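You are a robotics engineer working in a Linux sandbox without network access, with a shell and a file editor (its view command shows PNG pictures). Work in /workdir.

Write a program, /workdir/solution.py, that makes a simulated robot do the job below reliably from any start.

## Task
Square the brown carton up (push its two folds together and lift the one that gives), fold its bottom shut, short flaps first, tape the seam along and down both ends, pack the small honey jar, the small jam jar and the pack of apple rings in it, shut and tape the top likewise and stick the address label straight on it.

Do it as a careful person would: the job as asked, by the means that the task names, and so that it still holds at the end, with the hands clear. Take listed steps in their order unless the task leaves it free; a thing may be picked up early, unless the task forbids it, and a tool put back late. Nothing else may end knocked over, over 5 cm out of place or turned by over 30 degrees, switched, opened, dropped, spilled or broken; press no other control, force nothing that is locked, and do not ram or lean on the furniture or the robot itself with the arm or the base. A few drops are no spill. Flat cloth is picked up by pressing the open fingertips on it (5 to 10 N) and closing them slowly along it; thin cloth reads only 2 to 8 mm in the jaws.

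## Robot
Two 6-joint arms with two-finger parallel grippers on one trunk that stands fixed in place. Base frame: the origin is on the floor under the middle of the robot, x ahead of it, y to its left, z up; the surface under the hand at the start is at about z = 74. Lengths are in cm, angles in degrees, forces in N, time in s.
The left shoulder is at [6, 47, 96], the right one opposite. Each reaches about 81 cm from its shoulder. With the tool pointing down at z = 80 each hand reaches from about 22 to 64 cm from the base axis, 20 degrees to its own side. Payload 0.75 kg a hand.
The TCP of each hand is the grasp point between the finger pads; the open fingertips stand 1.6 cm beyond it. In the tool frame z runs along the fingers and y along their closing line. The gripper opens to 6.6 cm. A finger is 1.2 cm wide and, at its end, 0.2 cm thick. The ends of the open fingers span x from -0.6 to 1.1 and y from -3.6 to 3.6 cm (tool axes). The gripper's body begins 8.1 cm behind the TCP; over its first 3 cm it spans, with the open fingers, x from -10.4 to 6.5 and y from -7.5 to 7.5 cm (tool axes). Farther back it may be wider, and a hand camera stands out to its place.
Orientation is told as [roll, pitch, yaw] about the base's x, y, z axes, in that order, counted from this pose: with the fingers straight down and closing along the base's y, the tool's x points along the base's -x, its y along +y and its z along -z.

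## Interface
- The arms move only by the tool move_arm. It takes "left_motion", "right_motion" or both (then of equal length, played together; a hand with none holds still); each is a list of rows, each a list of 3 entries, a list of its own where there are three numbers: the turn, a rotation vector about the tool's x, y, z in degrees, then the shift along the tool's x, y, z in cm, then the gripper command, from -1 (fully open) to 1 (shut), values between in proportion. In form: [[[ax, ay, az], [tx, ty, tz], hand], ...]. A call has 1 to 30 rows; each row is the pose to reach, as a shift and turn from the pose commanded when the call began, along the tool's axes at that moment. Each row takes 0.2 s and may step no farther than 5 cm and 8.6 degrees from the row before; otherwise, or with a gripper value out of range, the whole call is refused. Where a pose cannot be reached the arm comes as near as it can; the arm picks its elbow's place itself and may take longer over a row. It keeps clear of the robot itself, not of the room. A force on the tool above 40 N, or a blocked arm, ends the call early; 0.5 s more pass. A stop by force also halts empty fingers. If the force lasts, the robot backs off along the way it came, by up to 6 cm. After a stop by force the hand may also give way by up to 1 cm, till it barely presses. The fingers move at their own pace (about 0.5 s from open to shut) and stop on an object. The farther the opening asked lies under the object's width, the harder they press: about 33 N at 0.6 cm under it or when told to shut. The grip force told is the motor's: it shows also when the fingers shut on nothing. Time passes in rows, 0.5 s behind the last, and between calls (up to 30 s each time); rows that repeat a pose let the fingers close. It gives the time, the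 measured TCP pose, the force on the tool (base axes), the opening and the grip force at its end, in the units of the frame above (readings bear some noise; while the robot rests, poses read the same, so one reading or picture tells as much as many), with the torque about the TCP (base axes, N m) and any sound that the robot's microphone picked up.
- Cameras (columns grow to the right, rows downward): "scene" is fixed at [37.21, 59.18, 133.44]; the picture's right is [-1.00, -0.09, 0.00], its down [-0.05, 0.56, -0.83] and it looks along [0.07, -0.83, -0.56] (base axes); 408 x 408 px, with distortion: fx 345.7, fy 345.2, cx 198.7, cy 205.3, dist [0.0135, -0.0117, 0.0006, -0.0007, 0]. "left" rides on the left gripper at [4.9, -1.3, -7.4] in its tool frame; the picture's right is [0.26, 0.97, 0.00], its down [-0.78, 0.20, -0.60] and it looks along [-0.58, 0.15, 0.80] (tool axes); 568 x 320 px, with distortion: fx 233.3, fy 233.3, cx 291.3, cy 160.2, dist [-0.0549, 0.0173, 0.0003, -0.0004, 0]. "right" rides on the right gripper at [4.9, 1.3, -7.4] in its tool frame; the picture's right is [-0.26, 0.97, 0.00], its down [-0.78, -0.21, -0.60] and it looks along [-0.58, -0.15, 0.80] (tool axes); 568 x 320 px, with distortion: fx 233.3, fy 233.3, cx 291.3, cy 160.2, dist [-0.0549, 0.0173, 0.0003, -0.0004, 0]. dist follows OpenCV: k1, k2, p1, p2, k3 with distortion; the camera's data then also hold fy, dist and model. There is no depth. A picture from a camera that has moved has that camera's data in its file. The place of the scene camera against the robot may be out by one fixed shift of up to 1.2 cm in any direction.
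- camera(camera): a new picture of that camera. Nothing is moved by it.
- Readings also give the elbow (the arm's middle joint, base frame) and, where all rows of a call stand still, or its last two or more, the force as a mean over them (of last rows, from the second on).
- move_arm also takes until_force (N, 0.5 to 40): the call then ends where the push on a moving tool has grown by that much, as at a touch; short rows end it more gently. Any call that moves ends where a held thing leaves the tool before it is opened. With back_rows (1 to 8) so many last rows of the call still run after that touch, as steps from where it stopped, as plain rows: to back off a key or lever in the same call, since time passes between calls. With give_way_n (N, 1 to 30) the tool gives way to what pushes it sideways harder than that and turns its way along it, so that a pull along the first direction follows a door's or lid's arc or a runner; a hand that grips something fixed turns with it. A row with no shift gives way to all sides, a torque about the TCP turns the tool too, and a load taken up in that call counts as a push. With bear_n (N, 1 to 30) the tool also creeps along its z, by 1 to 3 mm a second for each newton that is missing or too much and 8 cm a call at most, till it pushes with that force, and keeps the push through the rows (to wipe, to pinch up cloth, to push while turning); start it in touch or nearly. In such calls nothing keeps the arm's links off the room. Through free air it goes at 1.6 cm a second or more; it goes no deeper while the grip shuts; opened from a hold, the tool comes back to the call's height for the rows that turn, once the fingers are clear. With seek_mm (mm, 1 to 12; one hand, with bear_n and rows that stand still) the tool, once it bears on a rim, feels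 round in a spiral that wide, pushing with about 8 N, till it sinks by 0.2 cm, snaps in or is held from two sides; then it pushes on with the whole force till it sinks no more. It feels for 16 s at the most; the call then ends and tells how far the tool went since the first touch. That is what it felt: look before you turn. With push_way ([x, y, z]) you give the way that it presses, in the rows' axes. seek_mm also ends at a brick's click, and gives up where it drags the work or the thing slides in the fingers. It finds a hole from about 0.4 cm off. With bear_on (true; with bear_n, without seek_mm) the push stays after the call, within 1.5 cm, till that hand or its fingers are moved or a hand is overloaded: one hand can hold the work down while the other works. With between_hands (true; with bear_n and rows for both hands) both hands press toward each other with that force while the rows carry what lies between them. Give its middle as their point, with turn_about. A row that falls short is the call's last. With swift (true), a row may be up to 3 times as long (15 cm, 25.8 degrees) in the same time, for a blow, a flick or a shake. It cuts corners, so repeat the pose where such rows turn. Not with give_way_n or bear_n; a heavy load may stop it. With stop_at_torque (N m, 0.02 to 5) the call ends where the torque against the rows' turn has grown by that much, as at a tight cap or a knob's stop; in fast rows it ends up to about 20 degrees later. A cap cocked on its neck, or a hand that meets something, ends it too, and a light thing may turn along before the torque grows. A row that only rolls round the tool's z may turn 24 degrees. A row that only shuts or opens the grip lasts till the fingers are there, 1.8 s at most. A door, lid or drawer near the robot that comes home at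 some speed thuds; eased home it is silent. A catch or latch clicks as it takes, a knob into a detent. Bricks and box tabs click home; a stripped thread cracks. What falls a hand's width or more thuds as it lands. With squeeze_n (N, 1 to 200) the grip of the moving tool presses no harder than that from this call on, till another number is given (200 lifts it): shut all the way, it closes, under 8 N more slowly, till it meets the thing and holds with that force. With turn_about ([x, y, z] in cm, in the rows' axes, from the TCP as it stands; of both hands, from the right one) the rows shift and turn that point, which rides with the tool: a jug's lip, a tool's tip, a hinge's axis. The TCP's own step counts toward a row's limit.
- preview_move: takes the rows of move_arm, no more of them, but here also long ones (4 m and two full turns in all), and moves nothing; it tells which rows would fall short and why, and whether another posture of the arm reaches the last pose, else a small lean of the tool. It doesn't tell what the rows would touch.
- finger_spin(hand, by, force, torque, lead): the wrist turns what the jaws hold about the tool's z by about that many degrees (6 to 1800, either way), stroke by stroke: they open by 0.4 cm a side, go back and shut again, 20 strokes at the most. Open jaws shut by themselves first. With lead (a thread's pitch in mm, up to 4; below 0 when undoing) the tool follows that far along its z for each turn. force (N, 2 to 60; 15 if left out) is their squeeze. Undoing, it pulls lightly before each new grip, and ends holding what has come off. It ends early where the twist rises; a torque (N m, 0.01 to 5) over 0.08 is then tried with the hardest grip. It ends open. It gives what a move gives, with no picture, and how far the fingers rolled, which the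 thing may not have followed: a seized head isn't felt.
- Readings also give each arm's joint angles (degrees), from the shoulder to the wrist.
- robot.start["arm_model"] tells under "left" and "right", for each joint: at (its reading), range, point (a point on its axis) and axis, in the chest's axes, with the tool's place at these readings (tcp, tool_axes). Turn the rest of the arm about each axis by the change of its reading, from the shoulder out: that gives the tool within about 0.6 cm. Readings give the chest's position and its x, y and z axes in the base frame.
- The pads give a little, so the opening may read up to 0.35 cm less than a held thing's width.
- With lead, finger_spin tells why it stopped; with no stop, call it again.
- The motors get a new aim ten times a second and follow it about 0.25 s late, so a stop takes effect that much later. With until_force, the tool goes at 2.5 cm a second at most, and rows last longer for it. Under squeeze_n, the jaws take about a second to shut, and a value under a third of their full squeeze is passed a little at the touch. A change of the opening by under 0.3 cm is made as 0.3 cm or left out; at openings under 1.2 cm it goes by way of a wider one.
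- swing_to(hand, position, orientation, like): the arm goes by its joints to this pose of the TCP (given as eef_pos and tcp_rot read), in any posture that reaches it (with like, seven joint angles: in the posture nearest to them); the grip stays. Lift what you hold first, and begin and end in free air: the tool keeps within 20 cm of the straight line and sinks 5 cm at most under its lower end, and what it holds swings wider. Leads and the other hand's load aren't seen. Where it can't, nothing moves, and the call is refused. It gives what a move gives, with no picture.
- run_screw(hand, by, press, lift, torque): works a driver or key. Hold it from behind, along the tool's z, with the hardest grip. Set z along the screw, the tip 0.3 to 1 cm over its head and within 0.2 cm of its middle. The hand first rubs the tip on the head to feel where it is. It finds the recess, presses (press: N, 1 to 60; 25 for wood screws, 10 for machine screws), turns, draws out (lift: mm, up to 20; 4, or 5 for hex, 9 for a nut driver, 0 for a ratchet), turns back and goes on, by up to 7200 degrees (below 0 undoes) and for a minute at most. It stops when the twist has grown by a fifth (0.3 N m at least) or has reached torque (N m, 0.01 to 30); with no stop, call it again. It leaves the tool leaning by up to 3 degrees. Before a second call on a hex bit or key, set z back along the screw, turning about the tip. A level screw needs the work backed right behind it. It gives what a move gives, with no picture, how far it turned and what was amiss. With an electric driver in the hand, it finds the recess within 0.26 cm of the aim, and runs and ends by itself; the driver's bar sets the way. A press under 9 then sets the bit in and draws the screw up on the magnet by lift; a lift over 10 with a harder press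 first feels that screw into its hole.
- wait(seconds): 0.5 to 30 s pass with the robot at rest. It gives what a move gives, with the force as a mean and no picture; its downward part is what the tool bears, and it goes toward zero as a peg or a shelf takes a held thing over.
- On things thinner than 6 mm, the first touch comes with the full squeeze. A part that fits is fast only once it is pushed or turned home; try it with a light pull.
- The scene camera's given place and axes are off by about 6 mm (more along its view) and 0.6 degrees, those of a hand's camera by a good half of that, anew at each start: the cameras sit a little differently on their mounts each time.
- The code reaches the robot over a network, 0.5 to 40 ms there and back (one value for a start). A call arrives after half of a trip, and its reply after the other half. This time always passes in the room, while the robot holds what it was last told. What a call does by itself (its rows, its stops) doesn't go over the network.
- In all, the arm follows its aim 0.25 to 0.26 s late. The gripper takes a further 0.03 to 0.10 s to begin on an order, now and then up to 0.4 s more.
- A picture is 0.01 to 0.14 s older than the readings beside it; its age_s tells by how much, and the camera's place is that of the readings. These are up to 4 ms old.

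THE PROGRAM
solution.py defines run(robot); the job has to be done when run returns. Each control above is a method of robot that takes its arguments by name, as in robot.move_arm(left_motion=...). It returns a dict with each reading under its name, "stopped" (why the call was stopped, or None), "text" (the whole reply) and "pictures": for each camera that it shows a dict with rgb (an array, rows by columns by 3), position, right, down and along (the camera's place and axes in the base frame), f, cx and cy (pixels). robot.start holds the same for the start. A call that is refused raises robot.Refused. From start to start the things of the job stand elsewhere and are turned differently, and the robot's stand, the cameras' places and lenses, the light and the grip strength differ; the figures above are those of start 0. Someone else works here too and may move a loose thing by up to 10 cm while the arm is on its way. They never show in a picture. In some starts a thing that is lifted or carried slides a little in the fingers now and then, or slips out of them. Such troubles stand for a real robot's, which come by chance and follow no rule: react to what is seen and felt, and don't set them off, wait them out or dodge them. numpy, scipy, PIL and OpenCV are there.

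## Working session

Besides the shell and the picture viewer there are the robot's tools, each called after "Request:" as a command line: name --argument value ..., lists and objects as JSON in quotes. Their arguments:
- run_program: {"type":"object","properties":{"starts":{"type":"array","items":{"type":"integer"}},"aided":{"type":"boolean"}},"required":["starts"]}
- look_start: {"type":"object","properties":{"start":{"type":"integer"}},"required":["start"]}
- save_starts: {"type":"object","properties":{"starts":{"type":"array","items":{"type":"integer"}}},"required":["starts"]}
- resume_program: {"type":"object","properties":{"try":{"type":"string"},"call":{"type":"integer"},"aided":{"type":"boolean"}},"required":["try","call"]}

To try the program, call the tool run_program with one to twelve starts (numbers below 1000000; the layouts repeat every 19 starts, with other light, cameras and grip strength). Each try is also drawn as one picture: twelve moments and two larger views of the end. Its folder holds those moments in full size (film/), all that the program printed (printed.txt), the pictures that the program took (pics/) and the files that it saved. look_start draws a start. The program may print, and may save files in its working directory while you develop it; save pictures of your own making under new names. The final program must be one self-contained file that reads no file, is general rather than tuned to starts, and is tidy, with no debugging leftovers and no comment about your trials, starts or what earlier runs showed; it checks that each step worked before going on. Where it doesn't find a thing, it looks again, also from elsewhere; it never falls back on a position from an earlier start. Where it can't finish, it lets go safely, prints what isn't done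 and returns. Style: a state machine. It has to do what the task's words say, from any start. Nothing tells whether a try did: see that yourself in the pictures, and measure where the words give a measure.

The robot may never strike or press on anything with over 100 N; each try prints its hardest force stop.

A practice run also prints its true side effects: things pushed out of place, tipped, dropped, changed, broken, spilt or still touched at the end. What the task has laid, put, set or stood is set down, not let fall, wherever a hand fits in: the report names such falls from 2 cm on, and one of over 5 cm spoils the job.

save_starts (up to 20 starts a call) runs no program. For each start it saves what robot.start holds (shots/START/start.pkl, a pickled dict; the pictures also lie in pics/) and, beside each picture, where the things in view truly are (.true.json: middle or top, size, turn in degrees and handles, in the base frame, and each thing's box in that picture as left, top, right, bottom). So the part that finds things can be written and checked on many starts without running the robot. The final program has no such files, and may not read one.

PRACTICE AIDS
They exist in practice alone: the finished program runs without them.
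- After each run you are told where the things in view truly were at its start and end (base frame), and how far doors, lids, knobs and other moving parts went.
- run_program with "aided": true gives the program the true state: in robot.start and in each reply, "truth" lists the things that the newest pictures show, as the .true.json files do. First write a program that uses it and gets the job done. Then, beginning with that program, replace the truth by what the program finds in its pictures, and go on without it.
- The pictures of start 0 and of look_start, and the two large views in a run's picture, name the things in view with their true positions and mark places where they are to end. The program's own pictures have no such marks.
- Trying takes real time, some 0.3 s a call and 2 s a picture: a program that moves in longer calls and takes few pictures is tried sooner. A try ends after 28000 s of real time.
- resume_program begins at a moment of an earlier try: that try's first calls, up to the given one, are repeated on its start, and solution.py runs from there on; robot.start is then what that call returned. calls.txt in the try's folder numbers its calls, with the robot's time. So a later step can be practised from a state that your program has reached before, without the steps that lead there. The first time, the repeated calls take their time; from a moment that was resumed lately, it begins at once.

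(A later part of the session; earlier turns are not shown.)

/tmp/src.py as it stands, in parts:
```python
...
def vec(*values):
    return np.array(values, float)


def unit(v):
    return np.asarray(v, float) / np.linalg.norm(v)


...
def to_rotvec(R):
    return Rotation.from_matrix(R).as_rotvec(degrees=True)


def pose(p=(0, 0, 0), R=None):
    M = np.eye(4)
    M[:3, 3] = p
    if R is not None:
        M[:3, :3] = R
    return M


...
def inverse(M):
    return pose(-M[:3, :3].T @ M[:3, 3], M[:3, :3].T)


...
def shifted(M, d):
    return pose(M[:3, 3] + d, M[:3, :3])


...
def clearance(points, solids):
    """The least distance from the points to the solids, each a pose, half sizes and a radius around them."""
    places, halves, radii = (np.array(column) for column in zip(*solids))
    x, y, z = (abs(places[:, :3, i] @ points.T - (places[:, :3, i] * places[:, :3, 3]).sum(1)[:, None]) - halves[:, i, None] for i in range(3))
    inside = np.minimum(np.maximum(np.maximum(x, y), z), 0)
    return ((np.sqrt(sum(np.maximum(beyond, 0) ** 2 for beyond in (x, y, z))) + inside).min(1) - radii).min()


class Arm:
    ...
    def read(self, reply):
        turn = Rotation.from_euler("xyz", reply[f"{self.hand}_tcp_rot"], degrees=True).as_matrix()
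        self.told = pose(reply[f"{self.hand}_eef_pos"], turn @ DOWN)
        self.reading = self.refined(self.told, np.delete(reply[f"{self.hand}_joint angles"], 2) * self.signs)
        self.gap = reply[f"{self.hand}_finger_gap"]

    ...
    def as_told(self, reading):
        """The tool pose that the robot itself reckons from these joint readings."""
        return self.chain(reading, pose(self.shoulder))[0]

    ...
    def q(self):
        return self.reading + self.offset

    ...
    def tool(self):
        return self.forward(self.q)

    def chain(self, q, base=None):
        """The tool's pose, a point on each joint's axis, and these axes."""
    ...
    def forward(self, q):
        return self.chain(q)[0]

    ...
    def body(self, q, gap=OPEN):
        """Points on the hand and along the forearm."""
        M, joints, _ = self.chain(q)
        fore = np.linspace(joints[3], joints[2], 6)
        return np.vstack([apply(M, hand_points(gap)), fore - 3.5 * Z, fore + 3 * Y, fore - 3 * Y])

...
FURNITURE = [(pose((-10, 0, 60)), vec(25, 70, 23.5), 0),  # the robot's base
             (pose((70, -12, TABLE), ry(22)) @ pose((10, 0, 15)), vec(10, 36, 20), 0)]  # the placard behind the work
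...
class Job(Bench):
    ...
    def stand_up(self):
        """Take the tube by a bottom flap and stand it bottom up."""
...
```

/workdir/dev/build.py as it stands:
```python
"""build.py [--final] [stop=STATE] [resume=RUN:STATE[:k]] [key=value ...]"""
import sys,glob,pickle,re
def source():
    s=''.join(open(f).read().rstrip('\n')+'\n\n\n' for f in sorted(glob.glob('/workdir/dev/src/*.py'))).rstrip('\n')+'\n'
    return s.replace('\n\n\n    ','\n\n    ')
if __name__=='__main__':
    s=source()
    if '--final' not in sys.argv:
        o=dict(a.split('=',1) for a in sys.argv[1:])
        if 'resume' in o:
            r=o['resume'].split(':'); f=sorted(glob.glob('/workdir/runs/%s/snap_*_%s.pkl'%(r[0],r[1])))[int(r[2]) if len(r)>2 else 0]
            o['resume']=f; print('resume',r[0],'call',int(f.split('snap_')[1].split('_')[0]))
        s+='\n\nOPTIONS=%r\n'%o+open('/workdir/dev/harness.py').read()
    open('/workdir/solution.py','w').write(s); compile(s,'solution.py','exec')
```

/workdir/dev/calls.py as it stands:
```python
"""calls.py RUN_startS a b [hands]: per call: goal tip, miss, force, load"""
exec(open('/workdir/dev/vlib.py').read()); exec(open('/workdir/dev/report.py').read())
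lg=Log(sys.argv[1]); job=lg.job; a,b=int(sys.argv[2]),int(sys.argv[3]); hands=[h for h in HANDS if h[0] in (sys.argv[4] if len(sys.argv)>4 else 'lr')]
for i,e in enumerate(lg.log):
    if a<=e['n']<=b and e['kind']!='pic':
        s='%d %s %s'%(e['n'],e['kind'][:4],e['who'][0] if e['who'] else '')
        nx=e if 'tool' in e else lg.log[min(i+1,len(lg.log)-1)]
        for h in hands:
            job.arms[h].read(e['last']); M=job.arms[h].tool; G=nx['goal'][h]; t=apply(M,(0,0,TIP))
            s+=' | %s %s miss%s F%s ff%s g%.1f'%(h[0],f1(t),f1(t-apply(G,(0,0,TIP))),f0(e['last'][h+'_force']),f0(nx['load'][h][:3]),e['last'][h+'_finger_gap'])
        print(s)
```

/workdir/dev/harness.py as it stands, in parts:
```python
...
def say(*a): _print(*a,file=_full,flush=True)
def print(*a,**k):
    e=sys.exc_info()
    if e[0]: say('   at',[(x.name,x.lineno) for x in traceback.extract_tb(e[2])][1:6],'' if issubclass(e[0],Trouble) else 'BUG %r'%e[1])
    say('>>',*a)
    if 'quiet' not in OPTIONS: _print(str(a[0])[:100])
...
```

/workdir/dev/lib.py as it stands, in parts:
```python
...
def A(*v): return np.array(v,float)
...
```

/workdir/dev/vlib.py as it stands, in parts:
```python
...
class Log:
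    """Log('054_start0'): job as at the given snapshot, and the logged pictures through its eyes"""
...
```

```bash
cd /workdir && for a in "7 126 134" "7 183 200" "15 127 137" "16 135 147" "6 120 136" "10 134 150" "13 114 131"; do set -- $a; echo "== $a"; python3 dev/calls.py 066_start$1 $2 $3 | grep -v swin; done
```

```text
== 7 126 134
130 move square:1476 | l (40.4 -0.9 75.4) miss(-0.2 0.2 -0.4) F(-7 9 2) ff(0 0 0) g4.0 | r (52.7 -36.5 75.7) miss(-0.1 -0.2 -0.2) F(2 -1 2) ff(0 0 0) g4.0
131 move square:1477 | l (40.6 -1.1 74.3) miss(-0.1 0.1 -0.0) F(-12 16 12) ff(0 0 -2) g4.0 | r (52.5 -36.2 74.2) miss(-0.2 -0.1 -0.3) F(-4 -2 7) ff(0 0 -2) g4.0
132 move square:1478 | l (41.1 -2.1 74.4) miss(0.0 0.3 -0.0) F(-12 20 10) ff(1 -4 -2) g4.0 | r (52.3 -34.9 74.2) miss(-0.1 0.0 -0.3) F(10 -5 -2) ff(-2 5 -1) g4.0
133 move square:1481 | l (41.2 -2.2 74.3) miss(0.0 0.0 0.0) F(2 -0 6) ff(0 0 0) g4.0 | r (52.4 -35.0 74.4) miss(0.0 0.0 0.0) F(1 -1 -0) ff(0 0 0) g4.0
134 move withdraw:1134 | l (40.7 -0.6 87.8) miss(0.1 0.0 0.7) F(-1 2 -5) ff(0 0 0) g4.0 | r (52.3 -35.0 74.4) miss(-0.0 -0.0 -0.0) F(3 -0 0) ff(0 0 0) g4.0
== 7 183 200
187 move square:1476 | l (40.8 -1.4 75.4) miss(-0.2 0.3 -0.4) F(-6 9 3) ff(0 0 0) g4.0 | r (52.8 -36.9 75.7) miss(-0.1 0.0 -0.2) F(3 -0 2) ff(0 0 0) g4.0
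188 move square:1477 | l (40.9 -1.6 74.3) miss(-0.1 0.2 -0.0) F(-11 17 13) ff(0 0 -2) g4.0 | r (52.7 -36.7 74.1) miss(-0.2 -0.0 -0.3) F(-5 -1 7) ff(0 0 -2) g4.0
189 move square:1478 | l (41.5 -2.7 74.4) miss(0.0 0.3 -0.0) F(-13 22 13) ff(1 -4 -2) g4.0 | r (52.4 -35.5 74.2) miss(-0.1 0.0 -0.2) F(10 -6 -4) ff(-2 5 -1) g4.0
190 move square:1481 | l (41.5 -2.7 74.3) miss(0.1 0.2 -0.0) F(-12 26 17) ff(4 -13 -2) g4.0 | r (52.1 -35.7 74.2) miss(-0.4 -0.1 -0.2) F(14 -24 -2) ff(-9 26 0) g4.0
191 move square:1486 | l (41.5 -2.7 74.3) miss(0.1 0.2 -0.0) F(-13 26 16) ff(3 -10 -3) g4.0 | r (51.9 -35.6 76.2) miss(-0.5 -0.3 -0.3) F(8 -20 -3) ff(-7 21 0) g4.0
192 move square:1486 | l (43.0 -5.2 74.5) miss(0.5 0.8 0.1) F(-5 15 18) ff(1 -3 -3) g4.0 | r (52.3 -35.7 82.6) miss(-0.1 -0.4 -0.1) F(10 -6 0) ff(-2 6 -1) g4.0
193 move square:1486 | l (44.5 -9.5 74.7) miss(0.6 0.7 0.1) F(-8 19 16) ff(1 -2 -3) g4.0 | r (51.4 -32.1 88.0) miss(0.2 -0.1 0.4) F(-6 -9 12) ff(-1 4 -5) g4.0
194 move square:1491 | l (44.5 -9.5 74.7) miss(0.6 0.7 0.2) F(-9 18 15) ff(1 -2 -3) g4.0 | r (50.8 -30.1 88.3) miss(0.1 0.0 0.7) F(-4 -6 17) ff(-1 3 -8) g4.0
195 move square:1492 | l (42.0 -4.3 101.3) miss(0.1 0.1 -0.8) F(-1 1 -5) ff(0 0 0) g4.0 | r (50.7 -29.9 88.3) miss(0.0 0.3 0.7) F(-4 -4 17) ff(-1 3 -8) g4.0
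196 move square:1493 | l (42.1 -4.3 101.7) miss(0.1 0.2 -0.4) F(2 -2 -2) ff(0 0 0) g4.0 | r (48.5 -21.3 84.4) miss(1.1 -0.7 2.5) F(-9 -17 32) ff(-1 2 -8) g4.1
197 move square:1494 | l (42.1 -4.3 101.9) miss(0.1 0.1 -0.2) F(2 -2 -2) ff(0 0 0) g4.0 | r (49.6 -27.1 98.3) miss(-0.0 0.0 -0.2) F(-9 -7 -2) ff(0 0 0) g4.0
200 move park:1128 | l (48.7 29.1 112.4) miss(0.1 0.0 -0.1) F(7 -1 0) ff(0 0 0) g6.6 | r (49.6 -27.1 98.3) miss(-0.0 0.1 -0.2) F(-4 -2 -1) ff(0 0 0) g4.0
== 15 127 137
132 move square:1476 | l (30.4 -2.6 75.7) miss(-0.1 0.2 -0.2) F(-3 8 3) ff(0 0 0) g4.0 | r (54.3 -31.3 75.9) miss(-0.0 0.0 -0.0) F(2 -0 2) ff(0 0 0) g4.0
133 move square:1477 | l (30.5 -3.1 74.5) miss(-0.0 -0.1 0.1) F(-6 13 11) ff(0 0 -2) g4.0 | r (54.0 -31.3 74.4) miss(-0.2 -0.1 -0.0) F(-5 -5 12) ff(0 0 -2) g3.9
134 move square:1478 | l (31.1 -3.9 74.5) miss(-0.2 -0.0 0.1) F(-10 17 10) ff(3 -3 -2) g4.0 | r (53.4 -30.4 74.4) miss(0.0 -0.2 -0.0) F(16 -6 0) ff(-3 4 -1) g4.0
135 move square:1481 | l (31.1 -3.9 74.5) miss(-0.2 -0.0 0.1) F(-10 12 20) ff(7 -8 -2) g4.0 | r (53.4 -30.4 74.4) miss(-0.0 -0.1 -0.0) F(21 -18 6) ff(-13 16 0) g4.0
136 move square:1486 | l (31.1 -3.9 74.5) miss(0.0 0.0 0.0) F(1 -3 5) ff(0 0 0) g4.0 | r (53.4 -30.4 74.4) miss(0.0 0.0 0.0) F(5 0 2) ff(0 0 0) g4.0
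137 move withdraw:1134 | l (30.0 -2.6 88.0) miss(-0.0 -0.0 0.8) F(1 -0 -4) ff(0 0 0) g4.0 | r (53.4 -30.4 74.4) miss(0.0 0.0 0.0) F(5 1 1) ff(0 0 0) g4.0
== 16 135 147
140 move square:1476 | l (29.9 -10.1 75.3) miss(-0.1 0.2 -0.6) F(-5 11 3) ff(0 0 0) g4.0 | r (54.6 -38.2 75.6) miss(-0.1 -0.1 -0.3) F(4 1 2) ff(0 0 0) g4.0
141 move square:1477 | l (30.0 -10.3 74.3) miss(-0.1 0.1 -0.1) F(-8 17 12) ff(0 0 -2) g4.0 | r (54.4 -38.1 74.3) miss(-0.2 -0.1 -0.1) F(4 -2 12) ff(0 0 -2) g4.0
142 move square:1478 | l (30.5 -11.3 74.3) miss(-0.4 0.1 -0.1) F(-8 12 11) ff(3 -3 -2) g4.0 | r (53.6 -37.1 74.3) miss(-0.2 0.1 -0.2) F(16 -4 -2) ff(-3 4 -1) g4.0
143 move square:1481 | l (30.5 -11.3 74.3) miss(-0.4 0.0 -0.1) F(-15 21 2) ff(7 -8 -2) g4.0 | r (53.5 -37.0 74.3) miss(-0.2 0.1 -0.2) F(12 -14 4) ff(-14 16 0) g4.0
144 move square:1486 | l (30.5 -11.3 74.3) miss(-0.3 -0.1 -0.1) F(-6 -1 4) ff(6 -7 -3) g4.0 | r (53.2 -37.0 76.3) miss(-0.3 -0.2 -0.2) F(24 -14 -3) ff(-12 14 0) g4.0
145 move square:1486 | l (32.0 -13.7 74.4) miss(-1.0 -0.0 -0.0) F(-10 13 17) ff(2 -2 -3) g4.0 | r (53.4 -37.1 82.6) miss(-0.0 -0.4 -0.1) F(16 -4 2) ff(-4 4 -1) g4.0
146 move square:1486 | l (34.0 -16.1 74.6) miss(0.0 0.0 0.0) F(-2 7 3) ff(0 0 0) g4.0 | r (52.1 -35.6 87.3) miss(0.0 0.0 0.0) F(-5 -4 -1) ff(0 0 0) g4.0
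147 move withdraw:1134 | l (31.7 -13.6 86.9) miss(-0.2 0.0 0.5) F(3 -11 -3) ff(0 0 0) g4.0 | r (52.2 -35.7 87.3) miss(0.1 -0.1 0.0) F(-3 -3 1) ff(0 0 0) g4.0
== 6 120 136
123 move square:1476 | l (45.4 3.5 75.6) miss(-0.2 0.1 -0.2) F(-9 9 4) ff(0 0 0) g4.0 | r (57.0 -32.0 75.7) miss(0.0 -0.0 -0.2) F(4 -0 2) ff(0 0 0) g4.0
124 move square:1477 | l (45.5 3.3 74.3) miss(-0.1 0.1 -0.0) F(-12 15 10) ff(0 0 -2) g4.0 | r (56.9 -32.0 74.3) miss(-0.1 -0.2 -0.1) F(-3 -2 8) ff(0 0 -2) g4.0
125 move square:1478 | l (45.9 2.2 74.3) miss(-0.1 0.1 -0.0) F(-10 14 6) ff(1 -4 -2) g4.0 | r (56.6 -30.7 74.4) miss(0.0 -0.0 -0.1) F(14 -4 2) ff(-2 5 -1) g4.0
126 move square:1481 | l (45.9 2.2 74.3) miss(-0.1 0.1 -0.1) F(-22 29 12) ff(3 -10 -2) g4.0 | r (56.4 -30.5 74.3) miss(-0.2 0.2 -0.1) F(-2 -19 3) ff(-6 20 0) g4.0
127 move square:1486 | l (45.9 2.2 74.3) miss(-0.0 -0.1 -0.0) F(-1 7 2) ff(3 -9 -3) g4.0 | r (56.0 -30.4 75.9) miss(-0.4 -0.3 -0.6) F(18 -15 -3) ff(-6 17 0) g4.0
128 move square:1486 | l (47.7 0.2 74.5) miss(0.7 1.0 0.0) F(-6 15 16) ff(1 -3 -3) g4.0 | r (56.5 -30.4 82.2) miss(0.1 -0.3 -0.5) F(5 -6 -3) ff(-2 6 -1) g4.0
129 move square:1486 | l (49.1 -4.1 74.7) miss(0.9 0.9 0.1) F(-13 22 18) ff(1 -2 -3) g4.0 | r (55.4 -27.0 88.0) miss(0.1 -0.2 0.4) F(-9 -12 11) ff(-1 4 -5) g4.0
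130 move square:1491 | l (49.2 -4.1 74.7) miss(0.9 0.8 0.1) F(-12 21 17) ff(1 -2 -3) g4.0 | r (54.9 -25.4 88.3) miss(0.2 -0.4 0.7) F(-5 -8 19) ff(-1 3 -8) g4.0
131 move square:1492 | l (46.3 0.9 100.9) miss(-0.1 0.0 -1.2) F(-1 0 -5) ff(0 0 0) g4.0 | r (54.8 -25.0 88.3) miss(0.0 0.0 0.7) F(-10 -10 16) ff(-1 3 -8) g4.0
132 move square:1493 | l (46.4 0.9 101.4) miss(0.0 0.0 -0.7) F(2 -1 -3) ff(0 0 0) g4.0 | r (52.6 -16.1 84.4) miss(1.0 -0.7 2.4) F(-13 -20 27) ff(-1 2 -8) g4.1
133 move square:1494 | l (46.4 0.9 101.6) miss(0.1 0.0 -0.5) F(4 -3 -3) ff(0 0 0) g4.0 | r (53.7 -22.1 98.1) miss(-0.1 -0.1 -0.4) F(-13 -10 -3) ff(0 0 0) g4.0
135 move park:1128 | l (47.6 15.4 118.8) miss(0.2 0.2 -0.5) F(0 -1 -4) ff(0 0 0) g6.6 | r (53.7 -22.0 98.2) miss(-0.1 0.0 -0.3) F(-10 -8 -4) ff(0 0 0) g4.0
== 10 134 150
137 move square:1476 | l (43.9 6.6 75.5) miss(-0.1 0.1 -0.3) F(-6 6 2) ff(0 0 0) g4.0 | r (55.2 -29.0 75.6) miss(-0.1 -0.0 -0.3) F(4 1 2) ff(0 0 0) g4.0
138 move square:1477 | l (44.0 6.4 74.3) miss(-0.0 0.1 -0.1) F(-4 6 10) ff(0 0 -2) g4.0 | r (55.1 -28.7 74.3) miss(-0.1 -0.0 -0.2) F(-9 -3 7) ff(0 0 -2) g3.9
139 move square:1478 | l (44.6 5.6 74.3) miss(0.2 0.3 -0.1) F(-9 13 7) ff(1 -4 -2) g4.0 | r (54.7 -27.5 74.3) miss(-0.1 0.1 -0.1) F(14 -4 -0) ff(-2 5 -1) g4.0
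140 move square:1481 | l (44.6 5.4 74.3) miss(0.2 0.2 -0.0) F(-4 13 1) ff(3 -10 -2) g4.0 | r (54.7 -27.6 74.5) miss(-0.1 0.0 0.0) F(1 -18 -1) ff(-6 20 0) g4.0
141 move square:1486 | l (44.6 5.5 74.2) miss(0.3 0.3 -0.1) F(0 10 4) ff(3 -9 -3) g4.0 | r (54.4 -27.4 76.0) miss(-0.3 -0.1 -0.5) F(14 -15 -4) ff(-6 17 0) g4.0
142 move square:1486 | l (46.4 1.3 74.5) miss(0.5 0.7 0.0) F(-11 19 14) ff(1 -3 -3) g4.0 | r (55.3 -29.3 82.4) miss(0.1 -0.5 -0.2) F(-0 -8 -1) ff(-2 6 -1) g4.0
143 move square:1486 | l (48.5 -4.8 74.7) miss(0.7 0.7 0.1) F(-9 18 15) ff(1 -2 -3) g4.0 | r (55.0 -27.7 88.1) miss(0.2 -0.2 0.4) F(-8 -10 10) ff(-1 4 -5) g4.0
144 move square:1491 | l (48.5 -4.8 74.7) miss(0.7 0.7 0.1) F(-8 18 15) ff(1 -2 -3) g4.0 | r (54.5 -26.1 88.3) miss(0.2 -0.2 0.7) F(-8 -10 15) ff(-1 3 -8) g4.0
145 move square:1492 | l (45.9 0.3 101.2) miss(-0.1 0.1 -1.0) F(0 -1 -4) ff(0 0 0) g4.0 | r (54.5 -26.0 88.3) miss(0.2 -0.1 0.7) F(-3 -6 17) ff(-1 3 -8) g4.0
146 move square:1493 | l (46.0 0.3 101.7) miss(-0.0 0.1 -0.5) F(1 -1 -3) ff(0 0 0) g4.0 | r (52.2 -17.2 84.5) miss(1.0 -1.0 2.5) F(-13 -21 28) ff(-1 2 -8) g4.1
147 move square:1494 | l (46.0 0.3 101.9) miss(0.0 0.1 -0.3) F(2 -2 -3) ff(0 0 0) g4.0 | r (53.1 -22.6 98.0) miss(-0.1 0.1 -0.5) F(-14 -10 -5) ff(0 0 0) g4.0
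149 move park:1128 | l (31.2 15.3 119.1) miss(-0.1 0.1 0.1) F(4 -3 2) ff(0 0 0) g6.6 | r (53.1 -22.5 98.1) miss(-0.1 0.1 -0.4) F(-12 -9 -4) ff(0 0 0) g4.0
== 13 114 131
117 move square:1476 | l (47.7 2.9 75.5) miss(-0.0 -0.1 -0.4) F(-3 3 2) ff(0 0 0) g4.0 | r (36.8 -32.6 75.8) miss(0.1 -0.1 -0.0) F(-6 -2 3) ff(0 0 0) g4.0
118 move square:1477 | l (47.6 3.0 74.5) miss(-0.1 0.2 0.1) F(-14 13 10) ff(0 0 -2) g3.9 | r (36.8 -32.4 74.4) miss(0.0 -0.0 -0.0) F(-6 -2 5) ff(0 0 -2) g4.0
119 move square:1478 | l (47.6 2.0 74.4) miss(0.3 0.3 0.0) F(-10 13 7) ff(-1 -4 -2) g4.0 | r (37.4 -31.0 74.5) miss(0.2 0.3 0.1) F(-5 -2 3) ff(1 5 -1) g4.0
120 move square:1481 | l (47.6 1.7 74.5) miss(0.3 0.0 0.1) F(3 14 9) ff(-3 -10 -2) g4.0 | r (37.5 -31.1 74.6) miss(0.3 0.1 0.1) F(-2 -14 -6) ff(6 20 0) g4.0
121 move square:1486 | l (47.7 2.0 74.5) miss(0.3 0.2 0.1) F(7 7 4) ff(-3 -9 -3) g4.0 | r (37.8 -30.6 76.8) miss(0.5 0.1 0.3) F(-6 -17 -4) ff(5 18 0) g4.0
122 move square:1486 | l (48.2 1.7 74.6) miss(1.3 1.5 0.1) F(4 11 14) ff(-1 -3 -3) g4.0 | r (37.9 -29.4 82.7) miss(0.2 -0.2 0.1) F(-3 -7 -4) ff(2 6 -1) g4.0
123 move square:1486 | l (47.8 -0.2 74.7) miss(1.6 1.7 0.2) F(-7 22 18) ff(-1 -2 -3) g4.0 | r (39.6 -24.0 87.7) miss(0.2 -0.1 0.1) F(-6 -9 8) ff(1 4 -5) g4.0
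124 move square:1491 | l (47.9 -0.2 74.7) miss(1.6 1.7 0.1) F(-6 20 17) ff(-1 -2 -3) g4.0 | r (40.3 -22.0 88.2) miss(0.2 -0.2 0.6) F(-8 -11 17) ff(1 3 -8) g4.0
125 move square:1492 | l (48.1 4.0 101.2) miss(0.0 0.0 -0.9) F(-2 1 -5) ff(0 0 0) g4.0 | r (40.2 -21.9 88.1) miss(0.1 -0.1 0.4) F(-5 -9 17) ff(1 3 -8) g4.0
126 move square:1493 | l (48.1 4.0 101.7) miss(0.1 0.1 -0.4) F(-0 -0 -2) ff(0 0 0) g4.0 | r (43.4 -12.1 84.4) miss(0.3 0.0 2.5) F(-8 -13 32) ff(1 2 -8) g4.0
127 move square:1494 | l (48.2 4.1 101.8) miss(0.1 0.1 -0.3) F(2 -1 -2) ff(0 0 0) g4.0 | r (41.0 -19.1 98.3) miss(0.1 -0.1 -0.2) F(-9 -9 -4) ff(0 0 0) g4.0
130 move park:1128 | l (41.2 13.5 104.2) miss(0.1 0.1 -0.5) F(7 -3 -2) ff(0 0 0) g6.6 | r (41.0 -19.0 98.3) miss(0.1 0.0 -0.2) F(-7 -6 -2) ff(0 0 0) g4.0
```

```bash
cd /workdir && for a in "2 186" "11 173" "13 139" "7 208"; do set -- $a; echo "== $a"; sed -n "$2,$(($2+5))p" runs/066_start$1/calls.txt | cut -c1-300; done; grep -n "refused" runs/066_start7/full.txt | head -3
```

```text
== 2 186
186 252.0 s swing_to
187 253.5 s swing_to
188 253.5 s camera
189 254.6 s wait
190 254.6 s camera
191 255.6 s wait
== 11 173
173 242.7 s swing_to
174 244.3 s swing_to
175 245.9 s swing_to
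176 248.2 s move_arm
177 249.8 s swing_to
178 251.4 s swing_to
== 13 139
139 189.0 s swing_to
140 191.0 s swing_to
141 193.0 s swing_to
142 195.4 s move_arm
143 196.9 s swing_to
144 198.5 s swing_to
== 7 208
208 286.1 s camera
209 287.2 s wait
210 287.2 s camera
211 288.3 s wait
212 288.3 s camera
213 288.7 s camera
32:  !! 208 swing_to refused it found no way there; nothing moved
34:>> stand_up: swing_to was refused: it found no way there; nothing moved
38:  !! 214 swing_to refused it found no way there; nothing moved
```

```bash
cd /workdir && cat > /tmp/sw.py <<'E'
exec(open('/workdir/dev/vlib.py').read())
for st in (2,7,11,13,6,10,9,17):
    lg=Log('066_start%d'%st,'stand_up',0); job=lg.job
    for a in job.arms.values(): a.read(lg.snap['last'])
    arm=job.arms['right']; print('==',st,job.carton,'q',arm.q,arm.tool[:3,3])
    def swing(hand,q):
        a=job.arms[hand]; q0=a.q; ps=np.array([a.forward(x)[:3,3] for x in np.linspace(q0,q,21)]); A,B=ps[0],ps[-1]; d=unit(B-A)
        t=np.clip((ps-A)@d,0,np.linalg.norm(B-A)); dev=np.linalg.norm(ps-A-t[:,None]*d,axis=1).max(); sink=min(A[2],B[2])-ps[:,2].min()
        wr=np.array([a.chain(x)[1][3] for x in np.linspace(q0,q,21)])
        print('   ',q.round(),B,'dev %.1f sink %.1f'%(dev,sink),'wrist',wr[-1],'clear',round(min(clearance(a.body(x),FURNITURE[:1]) for x in np.linspace(q0,q,11)),1)); a.reading=q-a.offset
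    job.rig.swing=swing
    class E(Exception): pass
    def go(*a,**k): raise E
    job.rig.go=go
    try: job.stand_up()
    except E: pass
E
python3 /tmp/sw.py
```

```text
== 2 [ 42.68 -24.45 -50.14  85.74] q [-12.84  19.04  50.04  52.25 114.66 113.42] [ 47.18 -41.48 119.86]
    [-10.  13.  90.  75. 105. 109.] [ 43.81 -34.83 113.49] dev 0.4 sink 0.0 wrist [ 46.47 -54.21 117.51] clear 31.8
    [ -8.   7. 129.  97.  95. 104.] [ 38.57 -31.44 106.35] dev 0.6 sink 0.0 wrist [ 35.33 -50.95 103.54] clear 17.0
    [ -5.   1. 169. 119.  85.  99.] [ 28.48 -31.61  96.46] dev 0.6 sink 0.0 wrist [ 16.98 -47.95  96.46] clear 7.6
    [ -5.  38. 165. 118. 101.  71.] [ 28.48 -31.61  88.46] dev 0.4 sink 0.0 wrist [ 16.98 -47.95  88.46] clear 2.0
== 7 [ 50.81 -29.15 -71.    87.52] q [-12.43  11.86  95.77  50.35 101.98  13.68] [ 41.53 -39.4  104.42]
    [  6.   7. 131. 110.  90.  53.] [ 38.87 -24.75 107.57] dev 0.4 sink 0.0 wrist [ 35.69 -43.92 102.96] clear 19.1
    [ 24.   1. 166. 170.  77.  92.] [ 34.84 -30.37  96.49] dev 1.3 sink 0.0 wrist [ 18.29 -41.54  96.49] clear 9.4
    [ 24.  35. 162. 170. 107.  87.] [ 34.84 -30.37  88.49] dev 0.6 sink 0.0 wrist [ 18.29 -41.54  88.49] clear 2.0
== 11 [ 42.9  -13.52 -94.46  84.46] q [-15.84  -0.25  78.2   51.03 109.98  74.6 ] [ 39.81 -41.48 119.35]
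    [ 19.  11.  87.   5. 104.  65.] [ 37.72 -34.63 101.99] dev 0.8 sink 0.0 wrist [ 45.05 -33.86 120.55] clear 26.6
    [ 53.  22.  95. -42.  98.  56.] [ 37.19 -27.37  96.23] dev 1.9 sink 0.0 wrist [ 32.   -12.26 108.22] clear 19.8
    [ 88.  33. 104. -88.  92.  46.] [27.58 -6.67 96.43] dev 2.2 sink 0.0 wrist [ 7.67 -5.12 96.43] clear 5.6
    [ 88.  44. 102. -88.  91.  56.] [27.58 -6.67 88.43] dev 0.2 sink 0.0 wrist [ 7.67 -5.12 88.43] clear 1.4
== 13 [  41.04  -21.73 -105.24   86.75] q [-12.99  12.21  95.6   50.7  102.23  13.64] [ 41.49 -39.43 104.28]
    [-13.   9.  84.  54. 111.  26.] [ 41.49 -39.43 112.28] dev 0.3 sink 0.0 wrist [ 45.71 -55.89 122.78] clear 29.8
    [ 37.  20.  96. -13. 105.  37.] [ 32.85 -32.16  94.32] dev 1.3 sink 0.0 wrist [ 40.27 -20.95 109.09] clear 18.0
    [ 87.  30. 107. -81.  98.  48.] [ 27.42 -11.59  96.48] dev 2.5 sink 0.6 wrist [ 8.15 -6.34 96.48] clear 5.6
    [ 87.  42. 106. -80.  96.  59.] [ 27.42 -11.59  88.48] dev 0.2 sink 0.0 wrist [ 8.15 -6.34 88.48] clear 1.2
== 6 [ 55.91 -24.82 -71.72  87.99] q [-12.29  12.02  96.02  50.77 101.37  13.84] [ 41.65 -39.54 104.2 ]
    [  9.  11. 113. -14.  92.  35.] [ 31.48 -48.3   91.49] dev 3.4 sink 0.0 wrist [ 42.12 -41.59 107.  ] clear 16.7
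    [ 30.  11. 131. -79.  82.  56.] [ 41.   -49.41  96.31] dev 3.9 sink 0.0 wrist [ 32.12 -32.08 100.74] clear 16.6
    [  52.   10.  148. -145.   72.   78.] [ 38.87 -23.6   96.49] dev 4.6 sink 0.0 wrist [ 19.9  -29.87  96.49] clear 10.7
    [  52.   31.  146. -147.   88.   88.] [ 38.87 -23.6   88.49] dev 0.3 sink 0.0 wrist [ 19.9  -29.87  88.49] clear 4.3
== 10 [ 54.02 -25.24 -73.69  90.12] q [-12.42  12.29  95.33  50.37 101.55  13.96] [ 41.42 -39.52 104.44]
    [ 11.  12. 113. -12.  92.  35.] [ 30.9  -46.57  91.65] dev 3.2 sink 0.0 wrist [ 41.64 -40.24 107.25] clear 16.2
    [ 34.  11. 131. -75.  83.  55.] [ 39.22 -47.59  95.76] dev 3.7 sink 0.1 wrist [ 30.73 -30.24 100.83] clear 15.9
    [  57.   10.  149. -137.   74.   76.] [ 36.88 -22.93  96.5 ] dev 4.3 sink 0.0 wrist [ 17.72 -28.54  96.5 ] clear 9.9
    [  57.   32.  146. -139.   88.   89.] [ 36.88 -22.93  88.5 ] dev 0.3 sink 0.0 wrist [ 17.72 -28.54  88.5 ] clear 2.6
== 9 [ 44.44 -28.34 -49.22  84.78] q [-12.08  12.16  95.12  51.01 101.55  14.28] [ 41.48 -39.43 104.39]
    [-17.  11. 122.  69.  96.  63.] [ 37.09 -37.74  99.98] dev 0.1 sink 0.0 wrist [ 37.79 -57.36 103.64] clear 17.4
    [-23.  10. 148.  87.  91. 111.] [ 32.63 -36.97  96.44] dev 0.1 sink 0.0 wrist [ 26.05 -55.83  96.44] clear 8.6
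    [-23.  31. 146.  87.  90.  92.] [ 32.63 -36.97  88.44] dev 0.4 sink 0.0 wrist [ 26.05 -55.83  88.44] clear 2.2
== 17 [ 41.56 -23.44 -53.28  85.07] q [-15.36   0.37  77.96  50.8  109.54  74.5 ] [ 39.91 -41.6  119.55]
    [-12.   3. 120.  78.  98.  89.] [ 37.33 -34.19 107.95] dev 0.7 sink 0.0 wrist [ 37.8  -54.05 109.97] clear 21.1
    [ -9.   5. 162. 104.  86. 103.] [ 29.13 -31.16  96.45] dev 1.0 sink 0.0 wrist [ 21.24 -49.51  96.45] clear 9.2
    [ -9.  34. 158. 104.  93.  78.] [ 29.13 -31.16  88.45] dev 0.4 sink 0.0 wrist [ 21.24 -49.51  88.45] clear 1.9
```

```bash
cd /workdir && ls runs/066_start11/film | head -20; python3 -c "
import cv2
im=cv2.imread('runs/066_start11/film.png'); print(im.shape)"; cat runs/066_start7/full.txt | sed -n 28,45p
```

```text
00_0s.png
01_10s.png
02_45s.png
03_68s.png
04_85s.png
05_115s.png
06_150s.png
07_194s.png
08_239s.png
09_267s.png
10_339s.png
11_355s.png
(1000, 1280, 3)
183 6m align>square
202 7m square>assess
     moved 203 brown carton (44 -12 74) (48 -22 74) (20 10 0) -71.0
207 7m assess>stand_up true(50.8 -29.0 -71.1 87.6)
  !! 208 swing_to refused it found no way there; nothing moved
   at [('stand_up', 1529), ('travel', 1097), ('travel', 470), ('swing', 375), ('call', 360)] 
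>> stand_up: swing_to was refused: it found no way there; nothing moved
208 7m stand_up>recover
208 7m recover>assess
213 7m assess>stand_up true(50.8 -29.0 -71.1 87.6)
  !! 214 swing_to refused it found no way there; nothing moved
   at [('stand_up', 1529), ('travel', 1097), ('travel', 470), ('swing', 375), ('call', 360)] 
>> stand_up: swing_to was refused: it found no way there; nothing moved
214 7m stand_up>recover
214 7m recover>assess
219 7m assess>stand_up true(50.8 -29.0 -71.1 87.6)
  !! 220 swing_to refused it found no way there; nothing moved
   at [('stand_up', 1529), ('travel', 1097), ('travel', 470), ('swing', 375), ('call', 360)] 
```

View /workdir/runs/066_start7/film.png

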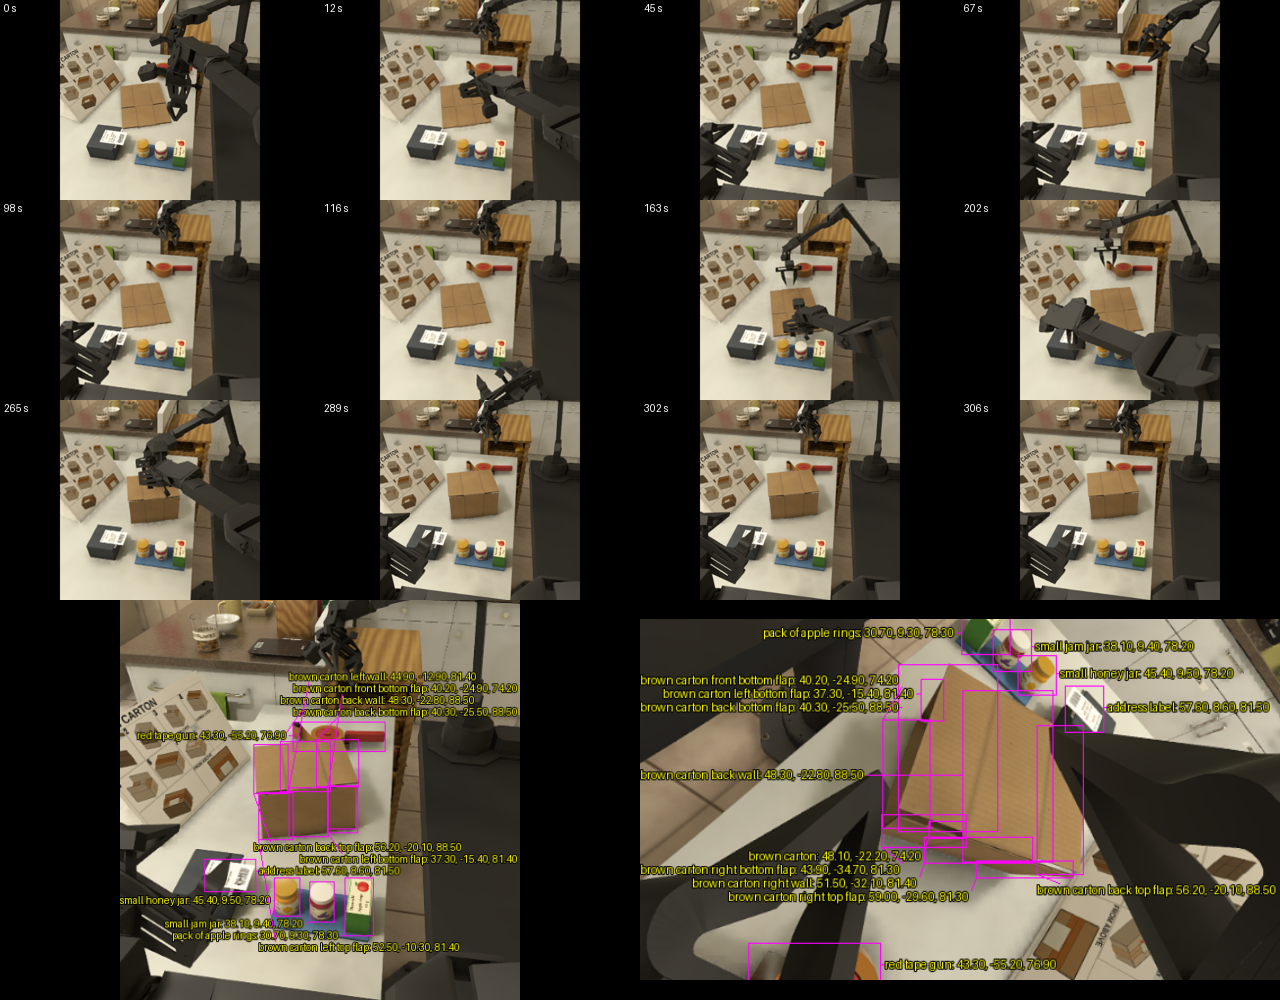

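```bash
cd /workdir && cat > dev/x_probe.py <<'E'
def experiment(job,px):
    arm=job.arms['right']; rig=job.rig
    def pv(poses,tag):
        rows=[[to_rotvec(D[:3,:3]).tolist(),D[:3,3].tolist(),-1.0] for D in (inverse(arm.command)@M for M in poses)]
        try: t=px.r.preview_move(right_motion=rows)['text']
        except px.Refused as e: t='REF '+str(e)
        say(tag,'::',t.replace('\n',' | ')[:700])
    def sw(q):
        q=vec(*q)
        try: rig.swing('right',q); say('swing ok',q,'->',arm.q); return True
        except Trouble as e: say('swing NO',q,e); return False
    q0=arm.q.copy(); q1=vec(6,7,131,110,90,53)
    pv([arm.as_told(q-arm.offset) for q in np.linspace(q0,q1,12)[1:]],'to refused pose')
    if not sw(q1):
        for s in (.25,.5,.75,1): sw(q0+(q1-q0)*s)
    # elbow fold
    for q in ([6,7,131,110,80,53],[10,5,150,120,80,90]): sw(q)
    a=arm.q.copy(); pv([arm.as_told(np.r_[a[:2],e,a[3:]]-arm.offset) for e in range(152,179,2)],'elbow 152..178 q2=5')
    for q in ([24,1,160,170,77,92],[24,20,160,170,95,87]): sw(q)
    a=arm.q.copy(); pv([arm.as_told(np.r_[a[:2],e,a[3:]]-arm.offset) for e in range(161,179,1)],'elbow 161..178 q2=20')
    M=arm.told; say('wrist',arm.chain(arm.q)[1][3]); pv([shifted(M,-d*Z) for d in np.arange(.5,12,.5)],'down')
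    for q in ([10,5,140,100,80,90],[0,5,110,50,90,70],[19,11,87,5,104,65],[53,15,95,-42,98,56],[88,33,104,-88,92,46]): sw(q)
    M=arm.told; say('wrist',arm.chain(arm.q)[1][3],arm.chain(arm.reading,pose(arm.shoulder))[1][3]); pv([shifted(M,-d*Z) for d in np.arange(4,14,.5)],'down from 4 by .5')
    for dx in (4,8,12): pv([shifted(M,dx*X)]+[shifted(M,dx*X-d*Z) for d in np.arange(4.5,16,.5)],'dx %d down from 4 by .5'%dx)
    for dy in (-10,-20): pv([shifted(M,dy*Y)]+[shifted(M,dy*Y-d*Z) for d in np.arange(4.5,16,.5)],'dy %d down from 4 by .5'%dy)
E
python3 dev/build.py resume=066_start7:stand_up:0 exp=dev/x_probe.py quiet=1
```

```text
resume 066_start7 call 207
```

Request:
resume_program --try "066_start7" --call 207 --aided true

```text
start 7: the program ran to its end; ended at 304 s after 24 calls; force stops 3, the hardest at 40 N; side effects: none; picture: runs/067_start7/film.png
truly, at the start (base frame, cm): brown carton middle [50.6, -15.6, 74.2], turned -70.0 degrees; small honey jar middle [45.4, 9.5, 78.2], turned -89.0 degrees; brown carton inside top [46.7, -17.1, 81.3], turned -70.0 degrees; small jam jar middle [38.1, 9.4, 78.2], turned -89.0 degrees; pack of apple rings middle [30.7, 9.3, 78.3], turned -89.0 degrees; address label middle [57.6, 8.6, 81.5], turned -89.0 degrees; brown carton left bottom flap middle [42.1, -15.6, 74.8], turned to 0.0 degrees (shut 90.0, open 0.0); brown carton front bottom flap middle [42.8, -18.5, 74.2], turned to 0.0 degrees (shut 90.0, open 0.0); brown carton left wall middle [49.6, -12.8, 74.8], turned to 2.0 degrees (shut 90.0, open 0.0); brown carton back bottom flap middle [47.6, -31.6, 75.1], turned to 0.0 degrees (shut 90.0, open 0.0); farm goods board middle [38.1, 9.4, 74.4], turned -89.0 degrees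; brown carton back wall middle [55.5, -28.7, 75.1], turned to 178.0 degrees (shut 90.0, open 0.0); brown carton left top flap middle [57.1, -10.0, 74.8], turned to 0.0 degrees (shut 90.0, open 0.0); brown carton front top flap middle [58.5, -12.7, 74.2], turned to 0.0 degrees (shut 90.0, open 0.0); brown carton back top flap middle [63.3, -25.8, 75.1], turned to 0.0 degrees (shut 90.0, open 0.0); label feeder middle [61.1, 8.6, 77.7], turned -89.0 degrees
truly, at the end (base frame, cm): brown carton middle [48.1, -22.2, 74.2], turned -71.0 degrees; small honey jar middle [45.4, 9.5, 78.2], turned -89.0 degrees; small jam jar middle [38.1, 9.4, 78.2], turned -89.0 degrees; pack of apple rings middle [30.7, 9.3, 78.3], turned -89.0 degrees; address label middle [57.6, 8.6, 81.5], turned -89.0 degrees; brown carton left bottom flap middle [37.3, -15.4, 81.4], turned to 0.0 degrees (shut 90.0, open 0.0); brown carton left wall middle [44.9, -12.9, 81.4], turned to 87.6 degrees (shut 90.0, open 0.0); brown carton back bottom flap middle [40.3, -25.5, 88.5], turned to 0.0 degrees (shut 90.0, open 0.0); brown carton back wall middle [48.3, -22.8, 88.5], turned to 92.4 degrees (shut 90.0, open 0.0); farm goods board middle [38.1, 9.4, 74.4], turned -89.0 degrees; brown carton left top flap middle [52.5, -10.3, 81.4], turned to 0.0 degrees (shut 90.0, open 0.0); brown carton front bottom flap middle [40.2, -24.9, 74.2], turned to 0.9 degrees (shut 90.0, open 0.0); brown carton back top flap middle [56.2, -20.1, 88.5], turned to 0.0 degrees (shut 90.0, open 0.0); brown carton front top flap middle [56.0, -19.5, 74.2], turned to 0.2 degrees (shut 90.0, open 0.0); label feeder middle [61.1, 8.6, 77.7], turned -89.0 degrees
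truly, parts that move: brown carton left bottom flap turns from 90 (shut) to 0 (open) degrees: 0 at the start, 0 to 0 on the way, 0 at the end; brown carton front bottom flap turns from 90 (shut) to 0 (open) degrees: 0 at the start, 0 to 0.9 on the way, 0.9 at the end; brown carton left wall turns from 90 (shut) to 0 (open) degrees: 2 at the start, 2 to 135 on the way, 87.6 at the end; brown carton back bottom flap turns from 90 (shut) to 0 (open) degrees: 0 at the start, 0 to 0 on the way, 0 at the end; brown carton back wall turns from 90 (shut) to 0 (open) degrees: 178 at the start, 45 to 178 on the way, 92.4 at the end; brown carton left top flap turns from 90 (shut) to 0 (open) degrees: 0 at the start, 0 to 0 on the way, 0 at the end; brown carton front top flap turns from 90 (shut) to 0 (open) degrees: 0 at the start, 0 to 0.2 on the way, 0.2 at the end; brown carton back top flap turns from 90 (shut) to 0 (open) degrees: 0 at the start, 0 to 0 on the way, 0 at the end
```

```bash
cd /workdir && cat runs/067_start7/full.txt | cut -c1-620
```

```text
to refused pose :: every row is in reach
  !! 208 swing_to refused it found no way there; nothing moved
swing NO [  6.   7. 131. 110.  90.  53.] swing_to was refused: it found no way there; nothing moved
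swing ok [ -7.8  10.6 104.6  65.3  99.   23.5] -> [ -8.   11.7 104.4  64.5  99.   23. ]
swing ok [ -3.2   9.4 113.4  80.2  96.   33.3] -> [ -3.3  11.3 113.2  79.5  96.1  33.1]
swing ok [  1.4   8.2 122.2  95.1  93.   43.2] -> [  1.2  10.  122.   94.4  93.1  42.9]
swing ok [  6.   7. 131. 110.  90.  53.] -> [  5.8   8.8 130.8 109.4  90.2  52.7]
swing ok [  6.   7. 131. 110.  80.  53.] -> [  6.    8.7 130.9 109.7  80.4  52.9]
swing ok [ 10.   5. 150. 120.  80.  90.] -> [  9.8   6.5 149.7 119.4  79.9  89.5]
elbow 152..178 q2=5 :: right hand would fall short: row 13, 14 (row 13: the arm would meet the robot's body; short by 0.9 cm and 2.0 degrees; no clear posture reaches the last pose from here; it does with the tool turned by [-14.0, 6.0, 1.0] degrees about the base axes)
swing ok [ 24.   1. 160. 170.  77.  92.] -> [ 23.6   2.3 159.9 169.5  77.   91.9]
swing ok [ 24.  20. 160. 170.  95.  87.] -> [ 24.1  19.9 159.8 170.3  94.6  87. ]
elbow 161..178 q2=20 :: right hand would fall short: row 13, 14, 15, 16, 17, 18 (row 13: the arm would meet the robot's body; short by 0.9 cm and 2.0 degrees; no clear posture reaches the last pose from here; it does with the tool turned by [-7.0, 8.0, -10.0] degrees about the base axes)
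wrist [ 20.8 -40.5  92.1]
down :: every row is in reach
swing ok [ 10.   5. 140. 100.  80.  90.] -> [ 10.2   6.5 140.5  99.9  79.9  90. ]
swing ok [  0.   5. 110.  50.  90.  70.] -> [  0.1   6.5 110.7  50.1  89.8  70.3]
swing ok [ 19.  11.  87.   5. 104.  65.] -> [ 18.7  11.2  87.8   5.5 103.7  65.2]
swing ok [ 53.  15.  95. -42.  98.  56.] -> [ 52.7  15.3  94.8 -41.2  98.2  56. ]
swing ok [ 88.  33. 104. -88.  92.  46.] -> [ 87.9  33.4 103.7 -87.3  92.3  46.1]
wrist [ 7.8 -5.1 95.7] [ 7.9 -5.  96. ]
down from 4 by .5 :: right hand would fall short: row 4, 5, 6, 7, 8, 9, 10, 11, 12, 13, 14, 15, 16, 17, 18, 19, 20 (row 4: the arm would meet the robot's body; short by 0.5 cm and 0.0 degrees; no clear posture reaches the last pose from here)
dx 4 down from 4 by .5 :: right hand would fall short: row 10, 11, 12, 13, 14, 15, 16, 17, 18, 19, 20, 21, 22, 23, 24 (row 10: the arm would meet the robot's body; short by 0.3 cm and 0.0 degrees; no clear posture reaches the last pose from here; it does with the tool turned by [3.0, 21.0, -21.0] degrees about the base axes)
dx 8 down from 4 by .5 :: right hand would fall short: row 12, 13, 14, 15, 16, 17, 18, 19, 20, 21, 22, 23, 24 (row 12: the arm would meet the robot's body; short by 0.4 cm and 0.0 degrees; no clear posture reaches the last pose from here; it does with the tool turned by [3.0, 21.0, -21.0] degrees about the base axes)
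dx 12 down from 4 by .5 :: right hand would fall short: row 18, 19, 20, 21, 22, 23, 24 (row 18: the arm would meet the robot's body; short by 0.7 cm and 0.0 degrees; no clear posture reaches the last pose from here; it does with the tool turned by [0.0, 0.0, -15.0] degrees about the base axes)
dy -10 down from 4 by .5 :: right hand would fall short: row 4, 5, 6, 7, 8, 9, 10, 11, 12, 13, 14, 15, 16, 17, 18, 19, 20, 21, 22, 23, 24 (row 4: the arm would meet the robot's body; short by 0.4 cm and 0.0 degrees; no clear posture reaches the last pose from here)
dy -20 down from 4 by .5 :: right hand would fall short: row 4, 5, 6, 7, 8, 9, 10, 11, 12, 13, 14, 15, 16, 17, 18, 19, 20, 21, 22, 23, 24 (row 4: the arm would meet the robot's body; short by 0.5 cm and 0.0 degrees; no clear posture reaches the last pose from here)
```

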